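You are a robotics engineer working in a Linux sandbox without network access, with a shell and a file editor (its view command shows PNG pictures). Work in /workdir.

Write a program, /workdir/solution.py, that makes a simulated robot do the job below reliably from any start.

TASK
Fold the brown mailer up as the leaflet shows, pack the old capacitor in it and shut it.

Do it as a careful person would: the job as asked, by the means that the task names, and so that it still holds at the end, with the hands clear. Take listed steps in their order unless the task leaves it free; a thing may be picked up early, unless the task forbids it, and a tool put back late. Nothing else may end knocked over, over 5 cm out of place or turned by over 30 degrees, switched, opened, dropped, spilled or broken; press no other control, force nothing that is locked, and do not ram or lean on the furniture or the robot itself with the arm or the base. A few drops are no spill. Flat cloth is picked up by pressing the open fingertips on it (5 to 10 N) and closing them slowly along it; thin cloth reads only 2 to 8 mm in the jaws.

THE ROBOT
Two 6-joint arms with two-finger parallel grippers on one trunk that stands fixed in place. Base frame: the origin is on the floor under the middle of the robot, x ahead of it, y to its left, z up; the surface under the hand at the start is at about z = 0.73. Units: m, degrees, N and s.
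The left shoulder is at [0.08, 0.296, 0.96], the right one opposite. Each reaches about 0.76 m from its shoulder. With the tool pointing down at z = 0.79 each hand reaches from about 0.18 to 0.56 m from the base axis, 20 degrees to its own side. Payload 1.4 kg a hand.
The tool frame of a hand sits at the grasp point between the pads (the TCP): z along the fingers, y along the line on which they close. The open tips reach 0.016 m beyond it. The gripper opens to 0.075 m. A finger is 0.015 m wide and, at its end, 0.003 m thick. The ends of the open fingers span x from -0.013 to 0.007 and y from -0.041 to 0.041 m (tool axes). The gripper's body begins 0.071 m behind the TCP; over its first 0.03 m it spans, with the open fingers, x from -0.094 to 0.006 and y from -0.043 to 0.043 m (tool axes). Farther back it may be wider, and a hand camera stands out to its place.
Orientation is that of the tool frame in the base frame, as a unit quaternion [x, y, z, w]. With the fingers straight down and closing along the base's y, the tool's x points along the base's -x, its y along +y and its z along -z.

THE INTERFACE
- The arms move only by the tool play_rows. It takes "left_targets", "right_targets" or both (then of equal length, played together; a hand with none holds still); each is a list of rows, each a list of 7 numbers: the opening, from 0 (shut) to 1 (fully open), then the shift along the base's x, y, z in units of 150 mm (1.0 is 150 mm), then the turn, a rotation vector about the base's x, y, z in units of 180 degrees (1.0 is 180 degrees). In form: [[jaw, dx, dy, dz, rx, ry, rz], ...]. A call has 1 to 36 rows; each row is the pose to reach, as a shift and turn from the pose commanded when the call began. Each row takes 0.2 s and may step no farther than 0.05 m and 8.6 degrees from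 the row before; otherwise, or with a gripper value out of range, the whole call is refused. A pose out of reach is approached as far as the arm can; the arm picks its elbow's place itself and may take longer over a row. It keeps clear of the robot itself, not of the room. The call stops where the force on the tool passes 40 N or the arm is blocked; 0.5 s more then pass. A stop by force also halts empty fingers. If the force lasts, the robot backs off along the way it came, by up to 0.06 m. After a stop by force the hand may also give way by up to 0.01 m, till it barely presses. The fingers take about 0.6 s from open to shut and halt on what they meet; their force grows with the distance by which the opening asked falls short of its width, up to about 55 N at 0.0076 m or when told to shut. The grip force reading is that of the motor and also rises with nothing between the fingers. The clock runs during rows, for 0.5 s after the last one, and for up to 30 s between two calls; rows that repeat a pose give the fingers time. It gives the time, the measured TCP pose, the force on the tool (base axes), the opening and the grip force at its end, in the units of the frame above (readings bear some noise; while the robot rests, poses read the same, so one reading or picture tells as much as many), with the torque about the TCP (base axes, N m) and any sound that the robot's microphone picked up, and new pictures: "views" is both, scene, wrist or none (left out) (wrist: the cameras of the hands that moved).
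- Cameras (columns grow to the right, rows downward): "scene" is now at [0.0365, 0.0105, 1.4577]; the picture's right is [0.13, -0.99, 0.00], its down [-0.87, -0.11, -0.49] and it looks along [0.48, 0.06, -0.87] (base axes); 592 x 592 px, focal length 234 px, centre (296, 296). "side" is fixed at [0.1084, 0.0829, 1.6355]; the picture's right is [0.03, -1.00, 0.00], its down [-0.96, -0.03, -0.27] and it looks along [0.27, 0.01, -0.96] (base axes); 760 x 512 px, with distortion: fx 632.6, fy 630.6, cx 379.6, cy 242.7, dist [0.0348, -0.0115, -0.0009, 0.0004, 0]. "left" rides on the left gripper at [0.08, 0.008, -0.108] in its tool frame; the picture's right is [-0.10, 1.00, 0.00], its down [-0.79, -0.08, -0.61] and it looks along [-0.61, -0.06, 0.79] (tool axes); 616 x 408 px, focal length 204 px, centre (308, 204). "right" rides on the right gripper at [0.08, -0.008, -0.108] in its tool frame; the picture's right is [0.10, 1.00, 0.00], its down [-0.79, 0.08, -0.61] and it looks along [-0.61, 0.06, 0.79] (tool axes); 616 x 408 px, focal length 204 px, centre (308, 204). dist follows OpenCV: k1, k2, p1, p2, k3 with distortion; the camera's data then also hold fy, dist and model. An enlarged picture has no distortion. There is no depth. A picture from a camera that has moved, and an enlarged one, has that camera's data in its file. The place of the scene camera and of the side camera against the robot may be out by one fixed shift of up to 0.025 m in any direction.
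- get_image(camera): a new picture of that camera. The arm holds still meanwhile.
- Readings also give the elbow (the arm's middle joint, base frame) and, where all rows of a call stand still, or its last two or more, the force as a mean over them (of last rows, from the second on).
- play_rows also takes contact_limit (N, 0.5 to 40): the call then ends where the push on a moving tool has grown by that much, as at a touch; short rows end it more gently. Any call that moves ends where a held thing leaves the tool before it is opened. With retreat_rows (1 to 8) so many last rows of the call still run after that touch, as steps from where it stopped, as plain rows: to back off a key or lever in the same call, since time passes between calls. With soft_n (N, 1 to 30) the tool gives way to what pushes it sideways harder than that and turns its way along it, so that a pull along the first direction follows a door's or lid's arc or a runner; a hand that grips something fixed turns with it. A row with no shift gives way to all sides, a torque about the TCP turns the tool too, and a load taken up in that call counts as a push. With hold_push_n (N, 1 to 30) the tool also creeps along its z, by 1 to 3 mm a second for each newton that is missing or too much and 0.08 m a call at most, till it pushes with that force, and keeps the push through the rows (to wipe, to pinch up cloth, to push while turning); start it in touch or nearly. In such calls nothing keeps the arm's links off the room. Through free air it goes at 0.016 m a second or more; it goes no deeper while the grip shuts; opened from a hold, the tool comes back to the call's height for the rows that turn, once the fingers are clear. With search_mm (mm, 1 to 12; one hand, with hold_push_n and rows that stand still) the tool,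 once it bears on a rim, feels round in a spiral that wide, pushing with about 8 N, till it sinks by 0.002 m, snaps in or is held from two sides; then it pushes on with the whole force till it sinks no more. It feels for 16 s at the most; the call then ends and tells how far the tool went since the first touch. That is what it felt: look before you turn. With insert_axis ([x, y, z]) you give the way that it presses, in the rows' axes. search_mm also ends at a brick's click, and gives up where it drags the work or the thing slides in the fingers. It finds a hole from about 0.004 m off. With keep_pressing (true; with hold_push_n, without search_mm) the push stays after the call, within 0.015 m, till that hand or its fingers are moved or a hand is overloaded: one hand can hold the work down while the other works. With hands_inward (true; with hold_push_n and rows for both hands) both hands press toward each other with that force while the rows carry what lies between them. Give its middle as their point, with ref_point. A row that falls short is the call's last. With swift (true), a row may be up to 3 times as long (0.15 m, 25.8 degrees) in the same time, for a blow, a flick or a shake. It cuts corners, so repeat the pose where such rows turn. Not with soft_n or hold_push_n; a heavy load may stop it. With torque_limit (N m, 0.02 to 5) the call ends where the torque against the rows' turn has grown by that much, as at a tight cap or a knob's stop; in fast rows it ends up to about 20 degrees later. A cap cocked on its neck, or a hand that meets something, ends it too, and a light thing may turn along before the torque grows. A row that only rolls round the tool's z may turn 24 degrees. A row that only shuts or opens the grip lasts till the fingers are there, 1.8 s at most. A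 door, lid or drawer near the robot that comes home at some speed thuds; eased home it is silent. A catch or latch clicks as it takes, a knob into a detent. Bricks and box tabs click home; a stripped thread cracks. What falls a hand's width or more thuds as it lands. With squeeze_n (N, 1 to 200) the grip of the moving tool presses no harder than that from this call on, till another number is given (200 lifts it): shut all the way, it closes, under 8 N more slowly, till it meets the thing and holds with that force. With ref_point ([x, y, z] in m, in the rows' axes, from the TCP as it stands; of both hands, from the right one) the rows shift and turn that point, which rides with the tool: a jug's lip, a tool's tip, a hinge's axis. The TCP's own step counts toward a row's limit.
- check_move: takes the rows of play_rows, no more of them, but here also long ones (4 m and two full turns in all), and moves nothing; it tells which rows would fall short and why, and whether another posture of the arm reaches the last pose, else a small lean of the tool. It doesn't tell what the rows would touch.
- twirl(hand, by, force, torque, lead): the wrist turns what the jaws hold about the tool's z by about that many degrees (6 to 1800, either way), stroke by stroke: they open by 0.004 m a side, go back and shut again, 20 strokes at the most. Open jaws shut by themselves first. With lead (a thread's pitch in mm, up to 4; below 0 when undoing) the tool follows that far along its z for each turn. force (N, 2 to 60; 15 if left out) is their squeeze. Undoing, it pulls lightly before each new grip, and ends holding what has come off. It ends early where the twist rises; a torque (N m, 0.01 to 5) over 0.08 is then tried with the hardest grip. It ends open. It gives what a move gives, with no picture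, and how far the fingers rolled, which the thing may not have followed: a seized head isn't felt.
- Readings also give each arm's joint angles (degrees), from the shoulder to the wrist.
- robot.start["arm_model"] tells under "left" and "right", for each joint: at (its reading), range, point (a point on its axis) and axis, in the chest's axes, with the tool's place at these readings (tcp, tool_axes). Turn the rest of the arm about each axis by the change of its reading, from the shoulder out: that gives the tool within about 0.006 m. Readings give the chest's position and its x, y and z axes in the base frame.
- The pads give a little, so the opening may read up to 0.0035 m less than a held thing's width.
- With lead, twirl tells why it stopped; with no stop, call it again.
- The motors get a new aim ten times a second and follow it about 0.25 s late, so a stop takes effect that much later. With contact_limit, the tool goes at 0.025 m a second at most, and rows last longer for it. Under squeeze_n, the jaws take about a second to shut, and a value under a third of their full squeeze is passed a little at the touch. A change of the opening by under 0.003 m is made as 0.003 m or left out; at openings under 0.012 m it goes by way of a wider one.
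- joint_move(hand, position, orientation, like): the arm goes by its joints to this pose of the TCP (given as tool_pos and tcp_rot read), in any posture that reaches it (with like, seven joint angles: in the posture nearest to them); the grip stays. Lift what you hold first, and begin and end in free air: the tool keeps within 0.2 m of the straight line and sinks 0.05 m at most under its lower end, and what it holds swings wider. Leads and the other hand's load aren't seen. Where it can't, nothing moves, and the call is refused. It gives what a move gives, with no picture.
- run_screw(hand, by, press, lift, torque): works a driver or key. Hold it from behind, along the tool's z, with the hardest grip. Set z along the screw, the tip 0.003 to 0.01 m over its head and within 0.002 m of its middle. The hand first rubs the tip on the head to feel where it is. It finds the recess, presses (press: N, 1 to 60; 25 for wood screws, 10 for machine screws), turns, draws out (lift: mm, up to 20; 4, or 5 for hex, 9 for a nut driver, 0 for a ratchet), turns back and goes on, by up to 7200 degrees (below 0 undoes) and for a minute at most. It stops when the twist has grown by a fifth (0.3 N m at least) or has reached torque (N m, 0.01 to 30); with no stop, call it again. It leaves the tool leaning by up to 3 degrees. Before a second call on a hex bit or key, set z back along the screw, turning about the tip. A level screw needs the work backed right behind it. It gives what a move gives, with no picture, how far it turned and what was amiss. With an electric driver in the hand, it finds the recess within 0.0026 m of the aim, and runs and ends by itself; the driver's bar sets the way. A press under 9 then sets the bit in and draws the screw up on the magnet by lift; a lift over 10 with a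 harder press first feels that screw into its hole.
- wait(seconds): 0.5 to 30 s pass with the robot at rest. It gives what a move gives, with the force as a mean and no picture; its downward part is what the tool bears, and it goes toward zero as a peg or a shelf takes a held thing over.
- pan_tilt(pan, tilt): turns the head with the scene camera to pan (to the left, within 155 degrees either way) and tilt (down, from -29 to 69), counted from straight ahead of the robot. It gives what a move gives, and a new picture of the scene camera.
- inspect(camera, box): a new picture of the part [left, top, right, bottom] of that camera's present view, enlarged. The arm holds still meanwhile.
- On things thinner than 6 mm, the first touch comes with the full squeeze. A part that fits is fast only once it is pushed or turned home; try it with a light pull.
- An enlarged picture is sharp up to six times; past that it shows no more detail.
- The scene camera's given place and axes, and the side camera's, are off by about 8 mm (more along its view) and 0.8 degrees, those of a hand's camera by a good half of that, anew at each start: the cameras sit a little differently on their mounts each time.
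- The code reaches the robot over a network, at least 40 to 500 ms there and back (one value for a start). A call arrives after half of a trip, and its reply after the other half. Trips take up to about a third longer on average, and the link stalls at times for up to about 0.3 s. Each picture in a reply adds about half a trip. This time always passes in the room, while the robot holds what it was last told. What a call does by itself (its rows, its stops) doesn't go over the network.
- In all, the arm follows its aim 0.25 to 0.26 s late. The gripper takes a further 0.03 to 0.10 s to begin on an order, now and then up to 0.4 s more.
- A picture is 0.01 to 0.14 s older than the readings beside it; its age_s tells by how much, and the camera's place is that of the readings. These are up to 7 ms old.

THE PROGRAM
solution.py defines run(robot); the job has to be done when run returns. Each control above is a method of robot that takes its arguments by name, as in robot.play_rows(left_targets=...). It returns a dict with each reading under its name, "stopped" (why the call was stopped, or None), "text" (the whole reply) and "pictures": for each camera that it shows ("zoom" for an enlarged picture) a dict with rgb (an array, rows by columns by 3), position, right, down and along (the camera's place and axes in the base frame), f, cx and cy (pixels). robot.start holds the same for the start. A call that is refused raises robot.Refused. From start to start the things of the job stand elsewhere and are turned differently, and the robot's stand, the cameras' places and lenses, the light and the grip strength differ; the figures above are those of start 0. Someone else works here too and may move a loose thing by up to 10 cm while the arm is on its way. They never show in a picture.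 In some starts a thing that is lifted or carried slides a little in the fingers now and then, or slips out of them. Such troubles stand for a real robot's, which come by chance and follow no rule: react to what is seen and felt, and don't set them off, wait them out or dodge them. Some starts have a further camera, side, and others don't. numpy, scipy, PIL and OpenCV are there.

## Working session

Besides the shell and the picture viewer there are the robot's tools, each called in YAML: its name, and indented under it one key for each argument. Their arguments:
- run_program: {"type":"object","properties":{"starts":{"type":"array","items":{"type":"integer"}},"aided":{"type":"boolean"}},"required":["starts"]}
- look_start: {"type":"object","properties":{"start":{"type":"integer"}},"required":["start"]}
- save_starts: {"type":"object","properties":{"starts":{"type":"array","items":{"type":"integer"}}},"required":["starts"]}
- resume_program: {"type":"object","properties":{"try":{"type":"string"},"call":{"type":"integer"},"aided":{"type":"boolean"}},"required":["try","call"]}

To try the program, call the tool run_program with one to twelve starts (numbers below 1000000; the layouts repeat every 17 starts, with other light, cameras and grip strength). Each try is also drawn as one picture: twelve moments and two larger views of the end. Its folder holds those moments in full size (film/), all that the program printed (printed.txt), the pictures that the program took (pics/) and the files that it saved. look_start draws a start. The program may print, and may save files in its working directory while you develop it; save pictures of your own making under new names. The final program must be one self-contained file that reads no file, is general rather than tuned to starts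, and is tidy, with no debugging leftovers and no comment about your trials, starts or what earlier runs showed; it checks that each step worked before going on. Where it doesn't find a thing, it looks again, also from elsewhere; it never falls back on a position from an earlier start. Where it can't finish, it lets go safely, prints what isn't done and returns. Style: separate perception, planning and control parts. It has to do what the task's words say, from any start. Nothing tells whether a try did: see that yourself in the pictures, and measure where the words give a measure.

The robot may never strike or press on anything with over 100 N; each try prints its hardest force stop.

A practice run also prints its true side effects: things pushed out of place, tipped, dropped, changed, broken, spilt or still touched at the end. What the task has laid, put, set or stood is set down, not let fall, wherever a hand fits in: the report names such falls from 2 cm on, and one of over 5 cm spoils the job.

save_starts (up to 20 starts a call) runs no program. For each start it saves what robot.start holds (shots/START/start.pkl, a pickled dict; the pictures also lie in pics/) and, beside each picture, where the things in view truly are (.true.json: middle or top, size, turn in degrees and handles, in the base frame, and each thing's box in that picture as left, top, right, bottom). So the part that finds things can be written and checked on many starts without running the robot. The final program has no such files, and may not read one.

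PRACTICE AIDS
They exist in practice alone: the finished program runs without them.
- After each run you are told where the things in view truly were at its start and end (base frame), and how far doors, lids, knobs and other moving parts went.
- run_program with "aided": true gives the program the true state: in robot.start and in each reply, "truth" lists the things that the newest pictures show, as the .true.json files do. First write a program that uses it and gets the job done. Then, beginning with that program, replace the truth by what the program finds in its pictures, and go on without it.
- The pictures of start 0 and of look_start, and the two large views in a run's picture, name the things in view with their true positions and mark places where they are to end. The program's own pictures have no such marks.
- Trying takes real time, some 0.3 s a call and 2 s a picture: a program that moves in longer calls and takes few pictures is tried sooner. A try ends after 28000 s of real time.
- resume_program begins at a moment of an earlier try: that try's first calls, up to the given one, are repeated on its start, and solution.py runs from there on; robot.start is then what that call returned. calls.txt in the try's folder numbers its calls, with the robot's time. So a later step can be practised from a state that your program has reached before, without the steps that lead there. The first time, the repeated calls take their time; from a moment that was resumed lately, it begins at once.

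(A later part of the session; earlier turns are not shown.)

run_program:
  starts: [12]
  aided: true

```text
start 12: the program ran to its end; ended at 40 s after 23 calls; force stops 0; side effects: return box is still touched; picture: runs/014_start12/film.png
truly, at the start (base frame, m): brown mailer middle [0.408, -0.046, 0.731], turned -96.0 degrees; old capacitor middle [0.505, -0.298, 0.746], turned -76.0 degrees; brown mailer inside top [0.412, -0.046, 0.733], turned -96.0 degrees; brown mailer left front ear middle [0.343, 0.076, 0.731], turned to -0.0 degrees (shut 90.0, open 0.0); brown mailer left outer wall middle [0.421, 0.073, 0.731], turned to -0.0 degrees (shut 90.0, open 0.0); brown mailer front wall middle [0.329, -0.037, 0.731], turned to 0.0 degrees (shut 90.0, open 0.0); brown mailer left wall top middle [0.424, 0.101, 0.731], turned to 0.0 degrees (shut 90.0, open 0.0); brown mailer left inner wall middle [0.427, 0.129, 0.731], turned to 0.0 degrees (shut 90.0, open 0.0); brown mailer left back ear middle [0.498, 0.059, 0.731], turned to 0.0 degrees (shut 90.0, open 0.0); brown mailer right inner wall middle [0.389, -0.221, 0.731], turned to 0.0 degrees (shut 90.0, open 0.0); brown mailer right front ear middle [0.318, -0.15, 0.731], turned to -0.0 degrees (shut 90.0, open 0.0); brown mailer right wall top middle [0.392, -0.193, 0.731], turned to 0.0 degrees (shut 90.0, open 0.0); brown mailer back wall middle [0.487, -0.054, 0.731], turned to -0.0 degrees (shut 90.0, open 0.0); brown mailer right outer wall middle [0.395, -0.164, 0.731], turned to -0.0 degrees (shut 90.0, open 0.0); brown mailer right back ear middle [0.473, -0.167, 0.731], turned to 0.0 degrees (shut 90.0, open 0.0); brown mailer left lid wing middle [0.577, 0.037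, 0.731], turned to 0.0 degrees (shut 90.0, open 0.0)
truly, at the end (base frame, m): brown mailer middle [0.41, -0.046, 0.731], turned -95.0 degrees; old capacitor middle [0.505, -0.298, 0.746], turned -76.0 degrees; brown mailer inside top [0.413, -0.047, 0.733], turned -95.0 degrees; brown mailer left outer wall middle [0.421, 0.072, 0.732], turned to 0.0 degrees (shut 90.0, open 0.0); brown mailer front wall middle [0.331, -0.039, 0.732], turned to 0.0 degrees (shut 90.0, open 0.0); brown mailer left back ear middle [0.498, 0.059, 0.732], turned to 0.0 degrees (shut 90.0, open 0.0); brown mailer left wall top middle [0.423, 0.101, 0.732], turned to -0.0 degrees (shut 90.0, open 0.0); brown mailer back wall middle [0.489, -0.054, 0.732], turned to 0.0 degrees (shut 90.0, open 0.0); brown mailer right front ear middle [0.321, -0.152, 0.732], turned to 0.0 degrees (shut 90.0, open 0.0); brown mailer left front ear middle [0.342, 0.074, 0.732], turned to 0.0 degrees (shut 90.0, open 0.0); brown mailer left inner wall middle [0.426, 0.129, 0.732], turned to -0.0 degrees (shut 90.0, open 0.0); brown mailer right outer wall middle [0.398, -0.165, 0.732], turned to 0.0 degrees (shut 90.0, open 0.0); brown mailer right wall top middle [0.396, -0.193, 0.732], turned to -0.0 degrees (shut 90.0, open 0.0); brown mailer left lid wing middle [0.577, 0.039, 0.732], turned to 0.0 degrees (shut 90.0, open 0.0); brown mailer lid middle [0.566, -0.061, 0.732], turned to -0.0 degrees (shut 90.0, open 0.0); brown mailer right inner wall middle [0.393, -0.222, 0.732], turned to -0.0 degrees (shut 90.0, open 0.0)
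truly, parts that move: brown mailer left front ear turns from 90 (shut) to 0 (open) degrees: -0 at the start, -0 to -0 on the way, 0 at the end; brown mailer left outer wall turns from 90 (shut) to 0 (open) degrees: -0 at the start, -0 to -0 on the way, 0 at the end; brown mailer front wall turns from 90 (shut) to 0 (open) degrees: 0 at the start, 0 to 0.5 on the way, 0 at the end; brown mailer left wall top turns from 90 (shut) to 0 (open) degrees: 0 at the start, 0 to 0 on the way, -0 at the end; brown mailer left inner wall turns from 90 (shut) to 0 (open) degrees: 0 at the start, 0 to 0 on the way, -0 at the end; brown mailer left back ear turns from 90 (shut) to 0 (open) degrees: 0 at the start, 0 to 0 on the way, 0 at the end; brown mailer right inner wall turns from 90 (shut) to 0 (open) degrees: 0 at the start, 0 to 0 on the way, -0 at the end; brown mailer right front ear turns from 90 (shut) to 0 (open) degrees: -0 at the start, -0 to -0 on the way, 0 at the end
down tip [  61.6 -119.6   -1.1] err [ 1.6 -1.6 -1.1] F [ 0.6  0.8 -6.1] |  | box [0. 0. 1.] -96.0 tilt 0
push tip [ 58.2 -98.9   0.2] err [-1.8  6.1  0.2] F [ 0.2  6.9 -3.1] |  | box [-0.  1.  1.] -96.0 tilt 0
lift tip [ 58.1 -98.4   0.5] err [-1.9  6.6 -1.5] F [-0.3  5.8  1.7] |  | box [-0.  1.  1.] -95.0 tilt 0
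lift tip [ 57.9 -98.3   1.5] err [-2.1  6.7 -2.5] F [-0.3  5.5  2.2] | fw=0.5 | box [-0.  1.  1.] -95.0 tilt 0
lift tip [ 50.7 -71.2  12.8] err [-9.3 33.8  6.8] F [-0.3  0.3  3.1] |  | box [-0.  1.  1.] -95.0 tilt 0
lift tip [ 46.9 -67.4  15.9] err [-13.1  37.5   7.9] F [-0.1 -0.   2.8] |  | box [-0.  1.  1.] -95.0 tilt 0
lift tip [ 45.6 -66.7  17.7] err [-14.4  38.2   7.7] F [ 0.1 -0.3  3.3] |  | box [-0.  1.  1.] -95.0 tilt 0
lift tip [ 44.7 -65.8  19.9] err [-15.3  38.9   7.9] F [ 0.3 -0.6  3.5] |  | box [-0.  1.  1.] -95.0 tilt 0
lift tip [ 44.8 -65.7  21.6] err [-15.2  38.7   7.6] F [ 0.3 -0.7  3.6] |  | box [-0.  2.  1.] -95.0 tilt 0
lift tip [ 44.9 -65.2  24.2] err [-15.1  38.8   8.2] F [ 0.3 -0.5  3. ] |  | box [-0.  2.  1.] -95.0 tilt 0
lift tip [ 44.8 -64.8  26.8] err [-15.2  38.8   8.8] F [ 0.3 -0.3  2.5] |  | box [-0.  2.  1.] -95.0 tilt 0
lift tip [ 44.1 -64.3  29.1] err [-15.9  38.8   9.1] F [ 0.3 -0.2  2.5] |  | box [-0.  2.  1.] -95.0 tilt 0
lift tip [ 44.4 -64.3  30. ] err [-15.6  38.1   8. ] F [ 0.4 -0.2  2.4] |  | box [-0.  2.  1.] -95.0 tilt 0
lift tip [ 45.3 -63.2  33.8] err [-14.7  38.1   8.8] F [ 0.2 -0.1  1.9] |  | box [-0.  2.  1.] -95.0 tilt 0
lift tip [ 45.4 -61.7  36.5] err [-14.6  38.3   8.5] F [ 0.2 -0.2  2.1] |  | box [-0.  2.  1.] -95.0 tilt 0
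```

```bash
cd /workdir && ls -la . dev tmp runs | head -120
```

```text
.:
total 60
drwxr-xr-x  8 agent agent  4096 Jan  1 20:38 .
drwxr-xr-x 22 root  root   4096 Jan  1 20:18 ..
drwxr-xr-x  2 agent agent  4096 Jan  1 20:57 dev
-rwxr-xr-x  1 agent agent    48 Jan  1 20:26 mk.sh
drwxr-xr-x  2 agent agent  4096 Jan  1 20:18 pics
drwxr-xr-x 16 agent agent  4096 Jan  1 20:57 runs
drwxr-xr-x 19 agent agent  4096 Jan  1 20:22 shots
-rw-r--r--  1 agent agent 15963 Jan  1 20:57 solution.py
drwxr-xr-x  3 agent agent  4096 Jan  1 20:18 start0
drwxr-xr-x  2 agent agent  4096 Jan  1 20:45 tmp
-rwxr-xr-x  1 agent agent   572 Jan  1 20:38 v.sh

dev:
total 56
drwxr-xr-x 2 agent agent 4096 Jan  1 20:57 .
drwxr-xr-x 8 agent agent 4096 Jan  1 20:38 ..
-rw-r--r-- 1 agent agent 3195 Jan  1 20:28 base.py
-rw-r--r-- 1 agent agent  965 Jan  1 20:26 e1.py
-rw-r--r-- 1 agent agent  957 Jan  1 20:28 e2.py
-rw-r--r-- 1 agent agent  942 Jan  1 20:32 e3.py
-rw-r--r-- 1 agent agent  856 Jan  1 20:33 e4.py
-rw-r--r-- 1 agent agent  783 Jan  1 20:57 e5.py
-rw-r--r-- 1 agent agent  895 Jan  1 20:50 e6.py
-rw-r--r-- 1 agent agent 3272 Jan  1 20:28 flat.py
-rw-r--r-- 1 agent agent 1811 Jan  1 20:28 kin.py
-rw-r--r-- 1 agent agent 6032 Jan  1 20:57 mot.py
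-rw-r--r-- 1 agent agent  870 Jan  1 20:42 setup12.py

runs:
total 64
drwxr-xr-x 16 agent agent 4096 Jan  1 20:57 .
drwxr-xr-x  8 agent agent 4096 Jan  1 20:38 ..
drwxr-xr-x  4 agent agent 4096 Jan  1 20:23 002_start1
drwxr-xr-x  4 agent agent 4096 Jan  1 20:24 003_start1
drwxr-xr-x  4 agent agent 4096 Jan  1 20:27 004_start12
drwxr-xr-x  4 agent agent 4096 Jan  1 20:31 005_start12
drwxr-xr-x  4 agent agent 4096 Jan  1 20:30 005_start15
drwxr-xr-x  4 agent agent 4096 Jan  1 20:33 006_start12
drwxr-xr-x  4 agent agent 4096 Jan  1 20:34 007_start11
drwxr-xr-x  4 agent agent 4096 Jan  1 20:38 008_start12
drwxr-xr-x  4 agent agent 4096 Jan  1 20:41 009_start12
drwxr-xr-x  4 agent agent 4096 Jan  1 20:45 010_start12
drwxr-xr-x  4 agent agent 4096 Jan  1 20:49 011_start12
drwxr-xr-x  4 agent agent 4096 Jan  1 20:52 012_start12
drwxr-xr-x  4 agent agent 4096 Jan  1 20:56 013_start12
drwxr-xr-x  4 agent agent 4096 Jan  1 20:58 014_start12

tmp:
total 3108
drwxr-xr-x 2 agent agent    4096 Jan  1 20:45 .
drwxr-xr-x 8 agent agent    4096 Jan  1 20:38 ..
-rw-r--r-- 1 agent agent 1407638 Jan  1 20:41 a.png
-rw-r--r-- 1 agent agent 1686055 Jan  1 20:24 b.png
-rw-r--r-- 1 agent agent   38755 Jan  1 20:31 cal.pkl
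-rw-r--r-- 1 agent agent    1595 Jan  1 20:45 dry.py
-rw-r--r-- 1 agent agent    1523 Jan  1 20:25 geo.py
-rw-r--r-- 1 agent agent     840 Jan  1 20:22 mont.py
-rw-r--r-- 1 agent agent    1081 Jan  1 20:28 t1.py
-rw-r--r-- 1 agent agent    1363 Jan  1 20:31 t2.py
-rw-r--r-- 1 agent agent    1681 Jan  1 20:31 t3.py
-rw-r--r-- 1 agent agent     680 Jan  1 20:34 t4.py
-rw-r--r-- 1 agent agent    1083 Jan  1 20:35 t5.py
-rw-r--r-- 1 agent agent     404 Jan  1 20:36 t6.py
```

```bash
cd /workdir && cat dev/base.py dev/kin.py dev/mot.py dev/setup12.py dev/e5.py
```

```text
import numpy as np, cv2, pickle, time
from scipy.spatial.transform import Rotation as Rot
np.set_printoptions(precision=4,suppress=True,linewidth=200)
HANDS=('left','right')
def rv(v): return Rot.from_rotvec(v).as_matrix()
def Rz(d): return rv([0,0,np.radians(d)])
def Ry(d): return rv([0,np.radians(d),0])
def Rx(d): return rv([np.radians(d),0,0])
DOWN=np.diag([-1.,1,-1])
def logR(R): return Rot.from_matrix(R).as_rotvec()
class Dev:
    def __init__(s,robot):
        s.r=robot; s.last=robot.start; s.log=[]
        s.cmd={h:s.pose(h) for h in HANDS}
        s.jaw={h:min(1,s.last[h+'_opening']/0.075) for h in HANDS}
    def pose(s,h): return np.array(s.last[h+'_tool_pos'],float),Rot.from_quat(s.last[h+'_tcp_rot']).as_matrix()
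    def rec(s,kind,r,**kw):
        s.last={**s.last,**r}
        s.log.append(dict(kind=kind,cmd={h:(s.cmd[h][0].copy(),s.cmd[h][1].copy()) for h in HANDS},r={k:v for k,v in r.items()},**kw))
        return r
    def save(s,name='log.pkl'): pickle.dump(s.log,open(name,'wb'))
    def jm(s,h,p,R,**kw):
        r=s.r.joint_move(hand=h,position=[float(x) for x in p],orientation=[float(x) for x in Rot.from_matrix(R).as_quat()],**kw)
        s.cmd[h]=(np.array(p,float),R.copy())
        return s.rec('jm',r)
    def play(s,paths,**kw):
        n=max(len(v) for v in paths.values())
        for h in paths: paths[h]=paths[h]+[paths[h][-1]]*(n-len(paths[h]))
        for i in range(0,n,36):
            a={}
            for h,P in paths.items():
                p0,R0=s.cmd[h]
                a[h+'_targets']=[[float(j)]+list(map(float,(p-p0)/0.15))+list(map(float,logR(R@R0.T)/np.pi)) for p,R,j in P[i:i+36]]
            r=s.r.play_rows(**a,**kw)
            for h,P in paths.items():
                p,R,j=P[i:i+36][-1]; s.cmd[h]=(p,R); s.jaw[h]=j
            s.rec('rows',r,hands=list(paths))
            if r['stopped']:
                print('STOP',r['stopped'])
                for h in paths: s.cmd[h]=s.pose(h)
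                break
        return r
    def line(s,a,b,step=0.03,ang=7):
        (p0,R0,j0),(p1,R1,j1)=a,b
        w=logR(R1@R0.T)
        n=int(max(1,np.ceil(np.linalg.norm(p1-p0)/step),np.ceil(np.degrees(np.linalg.norm(w))/ang)))
        return [(p0+(p1-p0)*k/n,rv(w*k/n)@R0,j1) for k in range(1,n+1)]
    def path(s,h,wps,step=0.03,ang=7):
        cur=(s.cmd[h][0],s.cmd[h][1],s.jaw[h]); out=[]
        for w in wps:
            w=tuple(w)+(None,)*(3-len(w))
            nx=(cur[0] if w[0] is None else np.array(w[0],float),cur[1] if w[1] is None else w[1],cur[2] if w[2] is None else w[2])
            out+=s.line(cur,nx,step,ang); cur=nx
        return out
    def go(s,h,p=None,R=None,jaw=None,step=0.03,ang=7,**kw):
        return s.play({h:s.path(h,[(p,R,jaw)],step,ang)},**kw)
    def err(s,h):
        p,R=s.pose(h); return np.r_[(p-s.cmd[h][0])*1000,np.degrees(logR(R@s.cmd[h][1].T))].round(1)
    def zoom(s,cam,box): return s.rec('zoom',s.r.inspect(camera=cam,box=[int(b) for b in box]),cam=cam)
    def img(s,cam): return s.rec('img',s.r.get_image(camera=cam),cam=cam)
def project(c,P):
    d=np.asarray(P,float)-c['position']; z=d@c['along']
    return np.stack([d@c['right']/z*c['f']+c['cx'],d@c['down']/z*c['f']+c['cy']],-1)
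def axis_rot(a,t):
    x,y,z=a; c,s=np.cos(t),np.sin(t); C=1-c
    return np.array([[c+x*x*C,x*y*C-z*s,x*z*C+y*s],[x*y*C+z*s,c+y*y*C,y*z*C-x*s],[x*z*C-y*s,y*z*C+x*s,c+z*z*C]])
def rotvec(R):
    v=np.array([R[2,1]-R[1,2],R[0,2]-R[2,0],R[1,0]-R[0,1]])/2; s=np.linalg.norm(v); c=(np.trace(R)-1)/2
    if s<1e-6 and c<0: return logR(R)
    return v if s<1e-9 else v/s*np.arctan2(s,c)
class Chain:
    USED=[0,1,3,4,5,6]
    def __init__(s,start,h):
        m=start['arm_model'][h]; U=s.USED
        o=np.array([0,0,round(start['chest position'][2],3)])
        s.at=np.radians(m['at'])[U]; s.lim=np.radians(m['range'])[U]
        s.pt=np.array(m['point'])[U]+o; s.ax=np.array(m['axis'])[U]; s.ax/=np.linalg.norm(s.ax,axis=1)[:,None]
        s.tcp=np.array(m['tcp'])+o
        u,_,vt=np.linalg.svd(np.array(m['tool_axes']).T); s.R=u@vt
    def fk(s,q,full=False):
        R=np.eye(3); t=np.zeros(3); P=[];A=[];F=[]
        for i in range(6):
            P.append(R@s.pt[i]+t); A.append(R@s.ax[i])
            Ri=axis_rot(s.ax[i],q[i]-s.at[i]); t=t+R@(s.pt[i]-Ri@s.pt[i]); R=R@Ri; F.append((R,t))
        p=R@s.tcp+t
        if full: return p,R@s.R,np.array(P),np.array(A),F
        return p,R@s.R
    def jac(s,q):
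        p,R,P,A,_=s.fk(q,True)
        return p,R,np.vstack([np.cross(A,p-P).T,A.T])
    def ik(s,p,R,q=None,it=40,clip=True):
        q=np.array(s.at if q is None else q,float)
        for _ in range(it):
            p1,R1,J=s.jac(q); e=np.r_[p-p1,0.2*rotvec(R@R1.T)]
            if np.linalg.norm(e)<2e-5: break
            J[3:]*=0.2
            d=np.linalg.solve(J.T@J+1e-5*np.eye(6),J.T@e)
            q=q+d*min(1,0.5/np.abs(d).max())
            if clip: q=np.clip(q,s.lim[:,0],s.lim[:,1])
        return q,np.linalg.norm(e)
def joints(r,h): return np.radians(r[h+'_joint angles'])[Chain.USED]
TIP=0.016
KP=np.array([80,80,80,10,10,10.])
class Arm:
    def __init__(s,start,h):
        s.h=h; s.K=Chain(start,h); s.off=np.zeros(6); s.q=joints(start,h); s.read(start)
        s.qc=s.q.copy(); s.goal=s.q.copy(); s.jaw=min(1,start[h+'_opening']/0.075); s.slip=np.zeros(6); s.F=np.zeros(3); s.pt=np.array([0,0,TIP])
    def read(s,r):
        h=s.h
        s.q=s.K.ik(np.array(r[h+'_tool_pos']),Rot.from_quat(r[h+'_tcp_rot']).as_matrix(),joints(r,h),it=3,clip=False)[0]
        s.opening=r[h+'_opening']
    def pose(s,q=None):
        p,R=s.K.fk((s.q if q is None else q)+s.off); return p+R@s.pt,R
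    def solve(s,p,R,q):
        q,e=s.K.ik(p-R@s.pt,R,q+s.off); return q-s.off,e
    def band(s,q):
        p=s.K.fk(q)[0]; rad=np.hypot(*(p-s.K.pt[0])[:2])
        return np.radians([0.3,0.6+3*(rad-0.33),0.55,0.45,0.5,0.5]),np.radians([0,-0.12,0,0,0,0])
    def tipjac(s,q):
        p,R,P,A,_=s.K.fk(q+s.off,True); return np.cross(A,p+R@s.pt-P).T
    def force(s):
        """force the tip exerts, from servo deflection"""
        d,b=s.band(s.q); w=1/(d*KP)
        return np.linalg.lstsq(s.tipjac(s.q).T*w[:,None],(s.qc-s.q-b)*KP*w,rcond=None)[0]
    def commands(s,path):
        out=[]; q=s.goal; slip=s.slip
        for p,R,jaw,F in path:
            q1,e=s.solve(p,R,q)
            if e>0.002: raise RuntimeError(f'{s.h} out of reach {p} {e:.3f} {np.degrees(q1).round()}')
            dq=q1-q; slip=slip+(np.sign(dq)-slip)*np.minimum(1,abs(dq)/np.radians(0.15)); q=q1
            d,b=s.band(q)
            out.append((q,q+b+d*slip+s.tipjac(q).T@F/KP,slip,jaw,F))
        return out
class Bot:
    def __init__(s,robot):
        s.r=robot; s.last=dict(robot.start); s.A={h:Arm(robot.start,h) for h in HANDS}; s.log=[]
        s.FR=np.eye(3); s.Ft=np.zeros(3)
    def note(s,r):
        s.last={**s.last,**r}
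        if 'left_tool_pos' in r:
            for a in s.A.values(): a.read(r)
        return r
    def point(s,h,x=0,y=0,z=16): s.A[h].pt=np.array([x,y,z])/1000
    def frame(s,t,yaw): s.FR=Rz(yaw); s.Ft=np.array(t,float)
    def W(s,p): return s.Ft+s.FR@(np.asarray(p,float)/1000)
    def M(s,p): return (np.asarray(p)-s.Ft)@s.FR*1000
    def tip(s,h,goal=False):
        p,R=s.A[h].pose(s.A[h].goal if goal else None); return s.M(p),s.FR.T@R
    def jm(s,h,p,R):
        a=s.A[h]; q,e=a.solve(p,R,a.q); pc,Rc=a.K.fk(q)
        s.note(s.r.joint_move(hand=h,position=[float(x) for x in pc],orientation=[float(x) for x in Rot.from_matrix(Rc).as_quat()]))
        a.qc=q.copy(); a.goal=q.copy(); a.slip=np.zeros(6); a.F=np.zeros(3)
    def send(s,C,**kw):
        n=max(len(v) for v in C.values())
        C={h:v+[v[-1]]*(n-len(v)) for h,v in C.items()}
        for i in range(0,n,36):
            args={}
            for h,v in C.items():
                a=s.A[h]; p0,R0=a.K.fk(a.qc); rows=[]
                for q,qc,slip,jaw,F in v[i:i+36]:
                    p,R=a.K.fk(qc); rows.append([float(jaw)]+[float(x) for x in np.r_[(p-p0)/0.15,rotvec(R@R0.T)/np.pi]])
                args[h+'_targets']=rows
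            r=s.note(s.r.play_rows(**args,**kw))
            for h,v in C.items():
                a=s.A[h]; a.goal,a.qc,a.slip,a.jaw,a.F=v[i:i+36][-1]
                if r['stopped']: a.qc=a.q.copy(); a.goal=a.q.copy(); a.slip=np.zeros(6); a.F=np.zeros(3)
            extra=[l for l in r['text'].split('\n') if l and not l.startswith(('left_','right_','chest','head','time','left joints','right joints'))]
            if extra or r['stopped']: print('  NOTE',r['stopped'],extra)
            if r['stopped']: break
        return r
    def path(s,h,wps,step=25,ang=6):
        """waypoints (p mm,R,jaw,F) in the work frame; None keeps"""
        a=s.A[h]; cur=s.tip(h,True)+(a.jaw,s.FR.T@a.F); out=[]
        for w in wps:
            w=tuple(w)+(None,)*(4-len(w))
            nx=[c if x is None else x for c,x in zip(cur,w)]; nx[0]=np.asarray(nx[0],float); nx[3]=np.asarray(nx[3],float)
            v=rotvec(nx[1]@cur[1].T)
            n=int(max(1,np.ceil(np.linalg.norm(nx[0]-cur[0])/step),np.ceil(np.degrees(np.linalg.norm(v))/ang),np.ceil(np.linalg.norm(nx[3]-cur[3])/1.5)))
            for k in range(1,n+1):
                t=k/n; out.append((s.W(cur[0]+(nx[0]-cur[0])*t),s.FR@rv(v*t)@cur[1],nx[2],s.FR@(cur[3]+(nx[3]-cur[3])*t)))
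            cur=nx
        return a.commands(out)
    def go(s,h,*wps,step=25,ang=6,**kw): return s.send({h:s.path(h,wps,step,ang)},**kw)
    def go2(s,L,R,step=25,ang=6,**kw): return s.send({'left':s.path('left',L,step,ang),'right':s.path('right',R,step,ang)},**kw)
    def settle(s,h,tol=1.0,n=3):
        a=s.A[h]
        for _ in range(n):
            if np.linalg.norm(a.pose()[0]-a.pose(a.goal)[0])*1000<tol: break
            e=a.goal-a.q; d,b=a.band(a.goal); move=abs(e)>np.radians(0.08)
            lag=a.qc-a.q
            qc=np.where(move,np.where(lag*e>0.4*d*abs(e),a.qc+e,a.goal+b+0.8*d*np.sign(e)),a.qc)
            s.send({h:[(a.goal,qc,np.clip((qc-a.goal-b)/d,-1,1),a.jaw,a.F)]})
    def truth(s):
        return {t['name'].replace('brown mailer','').strip():t for t in s.last['truth']}
    def show(s,tag,h=None,keys=None):
        T=s.truth(); o=tag
        if h:
            p=s.tip(h)[0]; o+=f' tip {p.round(1)} err {(p-s.tip(h,True)[0]).round(1)} F {(s.FR.T@s.A[h].force()).round(1)}'
        o+=' | '+' '.join(f"{''.join(w[0] for w in n.split())}={t['now']:.1f}" for n,t in sorted(T.items()) if 'now' in t and abs(t['now'])>0.3)
        if '' in T: o+=f" | box {s.M(T['']['centre']).round()} {T['']['yaw']} tilt {T['']['tilt']}"
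        print(o)
    def look(s,size=150,c=(0,0,30),cam='scene'):
        pic=s.r.start['pictures'][cam] if not hasattr(s,'scene') else s.scene
        u=project(pic,s.W(c)); w=size*pic['f']/750
        return s.note(s.r.inspect(camera=cam,box=[int(u[0]-w),int(u[1]-w),int(u[0]+w),int(u[1]+w)]))
def tool(heading,tilt,roll=0):
    """fingers lean `tilt` from straight down so that they point toward `heading` (deg in the work frame); roll 0: camera behind/below, 180: above"""
    return Rz(heading)@Ry(-tilt)@DOWN@Rz(roll)
def setup(robot):
    B=Bot(robot); B.A['left'].off=np.radians([-0.07,0.64,-0.34,0.25,0.56,-0.46]); B.A['right'].off=np.radians([0.07,-1.03,2.23,-3.0,-0.2,3.0])
    B.frame([0.408,-0.046,0.730],-96.2)
    B.jm('left',np.array([0.33,0.15,0.92]),DOWN); B.jm('right',np.array([0.33,-0.28,0.92]),DOWN)
    return B
Z=[0,0,0]
CAM={'left':([2.95,-6.21,-1.76],[0.23,-0.43,0.15]),'right':([4.05,1.96,-2.36],[0.1,0.16,0.04])}
def seen_tip(B,h):
    pic=B.note(B.r.get_image(camera=h))['pictures'][h]; a=B.A[h]
    R0=B.FR;t0=B.Ft+[0,0,0.0015]
    p,R=a.K.fk(a.q); p1,R1=a.K.fk(a.q+a.off); DR=R1@R.T
    Rw,tw,n,sd=fit_flat(pic,DR.T@R0,DR.T@(t0-p1)+p,ranges=(15,10,6,4,3,3))
    DR=R0@Rw.T; pt=DR@(p-tw)+t0; Rt=DR@R@rv(-np.radians(CAM[h][1])); pt=pt-Rt@np.array(CAM[h][0])/1000
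    q,_=a.K.ik(pt,Rt,a.q)
    return B.M(pt+Rt@a.pt).round(1),int(n),np.degrees(q-a.q-a.off).round(1)
def run(robot):
    B=setup(robot); B.A['right'].off[0]-=np.radians(0.4)
    B.go('left',([-60,25,40],tool(20,35,0),0))
    B.go('left',([-60,25,4],),(None,None,None,[0,0,-20]),step=8)
    h='right'; Rr=tool(90,15,-90); X=60
    sg=-np.sign(Rr[1,1]); B.point(h,0,sg*(15+1.5))
    B.go(h,([X,-125,40],Rr,0.4,Z))
    B.go(h,([X,-118,0],),(None,None,None,[0,0,-3]),step=8); B.show('down',h)
    B.go(h,([X,-105,0],None,None,[0,3,-3]),(None,None,None,[0,8,-3]),step=3); B.show('push',h)
    B.note(robot.inspect(camera='right',box=[240,130,400,240]))
    for z in (2,4,6,8,10,12,14,16,18,20,22,25,28):
        B.go(h,([X,-54-np.sqrt(51**2-max(0,z-6)**2),z],None,None,[0,8,-3]),step=1); B.show('lift',h)
        if z in(10,14): B.note(robot.inspect(camera='right',box=[240,130,400,240]))
```

```bash
cd /workdir && cat dev/flat.py mk.sh v.sh tmp/dry.py
```

```text
HALF=[(0,-95),(5.5,-96.3),(9.3,-100),(10.6,-105.2),(90,-105.2),(90,-103.5),(115.5,-102.5),(140,-88),(140,-62),(136,-57.5),(136,-55.5),(145,-55.5),(145,-52),(201,-49),(201,-38),(204,-37),(204,-20),(201,-19),
(201,19),(204,20),(204,37),(201,38),(201,49),(145,52),(145,55.5),(136,55.5),(136,57.5),(140,62),(140,87.5),(115.5,102),(90,103.5),(90,105),(83,105),(83,108),(92,110),(103,119.5),(115,135),(124.5,152),(124.5,188),(83,203),(83,210),(78,210),(78,233),(76.3,241.4),(71.6,248.6),(64.4,253.3),(56,255),(0,255)]
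OUTLINE=np.array(HALF+[(-x,y) for x,y in HALF[-2:0:-1]],float)/1000
SLOTS=[np.array([(sx*87.2+a,sy*28.3+b) for a,b in ((-2.3,-11.2),(-2.3,11.2),(2.3,11.2),(2.3,-11.2))])/1000 for sx in(-1,1) for sy in(-1,1)]
def edge_samples(polys,step=0.004):
    P=[];T=[]
    for poly in polys:
        for a,b in zip(poly,np.roll(poly,-1,0)):
            L=np.linalg.norm(b-a)
            if L<0.007: continue
            n=max(1,int((L-0.003)/step))
            for k in range(n): P.append(a+(b-a)*(0.0015+(L-0.003)*(k+.5)/n)/L); T.append((b-a)/L)
    return np.array(P),np.array(T)
def brownness(rgb):
    f=cv2.GaussianBlur(rgb.astype('f4'),(0,0),0.7)
    return (f[...,0]-f[...,2])/(f[...,0]+f[...,2]+30), f
def sample(im,uv): return cv2.remap(im,uv[...,0].astype('f4'),uv[...,1].astype('f4'),cv2.INTER_LINEAR,borderMode=cv2.BORDER_CONSTANT,borderValue=np.nan)
def fit_flat(pic,Rw,tw,draw=None,ranges=(30,20,12,8,5,3,3)):
    """pose of the blank (in the picture's nominal base frame)"""
    B,f=brownness(pic['rgb']); RB=f[...,0]-f[...,2]; Y=f.mean(2)
    P,T=edge_samples([OUTLINE]+SLOTS); N=np.c_[T[:,1],-T[:,0]]
    P=np.c_[P,np.full(len(P),0.0015)];T=np.c_[T,0*T[:,0]];N=np.c_[N,0*N[:,0]]
    cam=np.array(pic['position']); C=np.array([pic['right'],pic['down'],pic['along']])
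    for rg in ranges:
        Q=P.copy()
        facing=((cam-(P@Rw.T+tw))*(N@Rw.T)).sum(1)>0
        Q[facing,2]=-0.0015
        W=Q@Rw.T+tw; uv=project(pic,W); t=project(pic,W+1e-3*T@Rw.T)-uv; t/=np.linalg.norm(t,axis=1)[:,None]
        n=np.c_[t[:,1],-t[:,0]]; n*=np.sign((n*(project(pic,W+1e-3*N@Rw.T)-uv)).sum(1))[:,None]
        s=np.arange(-rg-3,rg+3.01,0.5); U=uv[:,None]+s[None,:,None]*n[:,None]
        b=sample(B,U); y=sample(Y,U)
        g=np.nan_to_num(b[:,:-6]-b[:,6:]); g[np.nan_to_num(y[:,6:])<45]=0
        k=g.argmax(1); ok=(g.max(1)>0.06)&(k>0)&(k<g.shape[1]-1)&(((W-cam)@C[2])>0.03)
        i=np.arange(len(k)); km=np.clip(k,1,g.shape[1]-2)
        a,m,c=g[i,km-1],g[i,km],g[i,km+1]
        d=s[km+3]+0.25*np.clip((a-c)/(a-2*m+c-1e-9),-1,1)
        J=np.zeros((len(P),6))
        for j in range(6):
            e=np.eye(3)[j%3]*1e-4
            J[:,j]=((project(pic,W+(e if j<3 else np.cross(e,W-tw)))-uv)*n).sum(1)/1e-4
        x=np.zeros(6)
        for _ in range(8):
            res=d-J@x; w=ok/(1+(res/max(0.7,rg/5))**2)
            x=np.linalg.solve(J.T@(J*w[:,None])+np.diag([1e3]*3+[1e2]*3),J.T@(w*d))
        tw=tw+x[:3]; Rw=rv(x[3:])@Rw
    res=d-J@x; good=ok&(abs(res)<1.5)
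    if draw is not None:
        im=pic['rgb'][...,::-1].copy()
        for u,gd in zip(uv,good):
            if abs(u).max()<3000: cv2.circle(im,tuple(int(v) for v in u.round()),1,(0,255,0) if gd else (0,0,255),-1)
        draw.append(im)
    return Rw,tw,good.sum(),res[good].std()
#!/bin/bash
cd /workdir; cat "$@" > solution.py
#!/bin/bash
# v.sh cols scale idx...   montage of the newest run's pictures (idx into sorted non-start pictures)
cd /workdir; rm -f tmp/a.png; python3 - "$@" <<'P'
import sys,glob,os;sys.path.insert(0,'tmp');from mont import mont
d=os.environ.get('RUN') or sorted(glob.glob('runs/*'),key=os.path.getmtime)[-1]
F=[f for f in sorted(glob.glob(d+'/pics/*.png'),key=lambda f:int(os.path.basename(f).split('_')[0])) if '/000_' not in f]
print(d,len(F))
I=[int(a) for a in sys.argv[3:]] or range(len(F))
mont([F[i] for i in I],'tmp/a.png',int(sys.argv[1]),float(sys.argv[2]))
P
# dry run of solution.py against a perfect fake robot (reach check only)
import sys,pickle,json,numpy as np
exec(open('solution.py').read())
sid=int(sys.argv[1]) if len(sys.argv)>1 else 12
st=pickle.load(open(f'shots/{sid}/start.pkl','rb')); st['truth']=json.load(open(f'shots/{sid}/pics/000_scene.true.json'))['things']
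class Fake:
    start=st
    class Refused(Exception): pass
    def __init__(s):
        s.K={h:Chain(st,h) for h in HANDS}; s.q={h:joints(st,h) for h in HANDS}; s.n=0
    def rep(s):
        r=dict(st); r['text']=''; s.n+=1
        for h in HANDS:
            p,R=s.K[h].fk(s.q[h]); r[h+'_tool_pos']=p; r[h+'_tcp_rot']=Rot.from_matrix(R).as_quat(); r[h+'_joint angles']=np.insert(np.degrees(s.q[h]),2,0)
        return r
    def joint_move(s,hand,position,orientation,**k):
        s.q[hand]=s.K[hand].ik(np.array(position),Rot.from_quat(orientation).as_matrix(),s.q[hand])[0]; return s.rep()
    def play_rows(s,**k):
        for h in HANDS:
            p0,R0=s.K[h].fk(s.q[h]); prev=np.zeros(7)
            for row in k.get(h+'_targets',[]):
                row=np.array(row)
                assert np.linalg.norm(row[1:4]-prev[1:4])*.15<.05,('step',h,s.n)
                assert np.degrees(np.linalg.norm(rotvec(rv(row[4:]*np.pi)@rv(prev[4:]*np.pi).T)))<8.6,('turn',h,s.n); prev=row
                s.q[h],e=s.K[h].ik(p0+row[1:4]*.15,rv(row[4:]*np.pi)@R0,s.q[h])
                if e>1e-3: print('LIMIT',h,s.n,np.degrees(s.q[h]).round())
        return s.rep()
    def __getattr__(s,n): return lambda **k:s.rep()
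Bot.show=lambda *a,**k:None
run(Fake()); print('dry ok')
```

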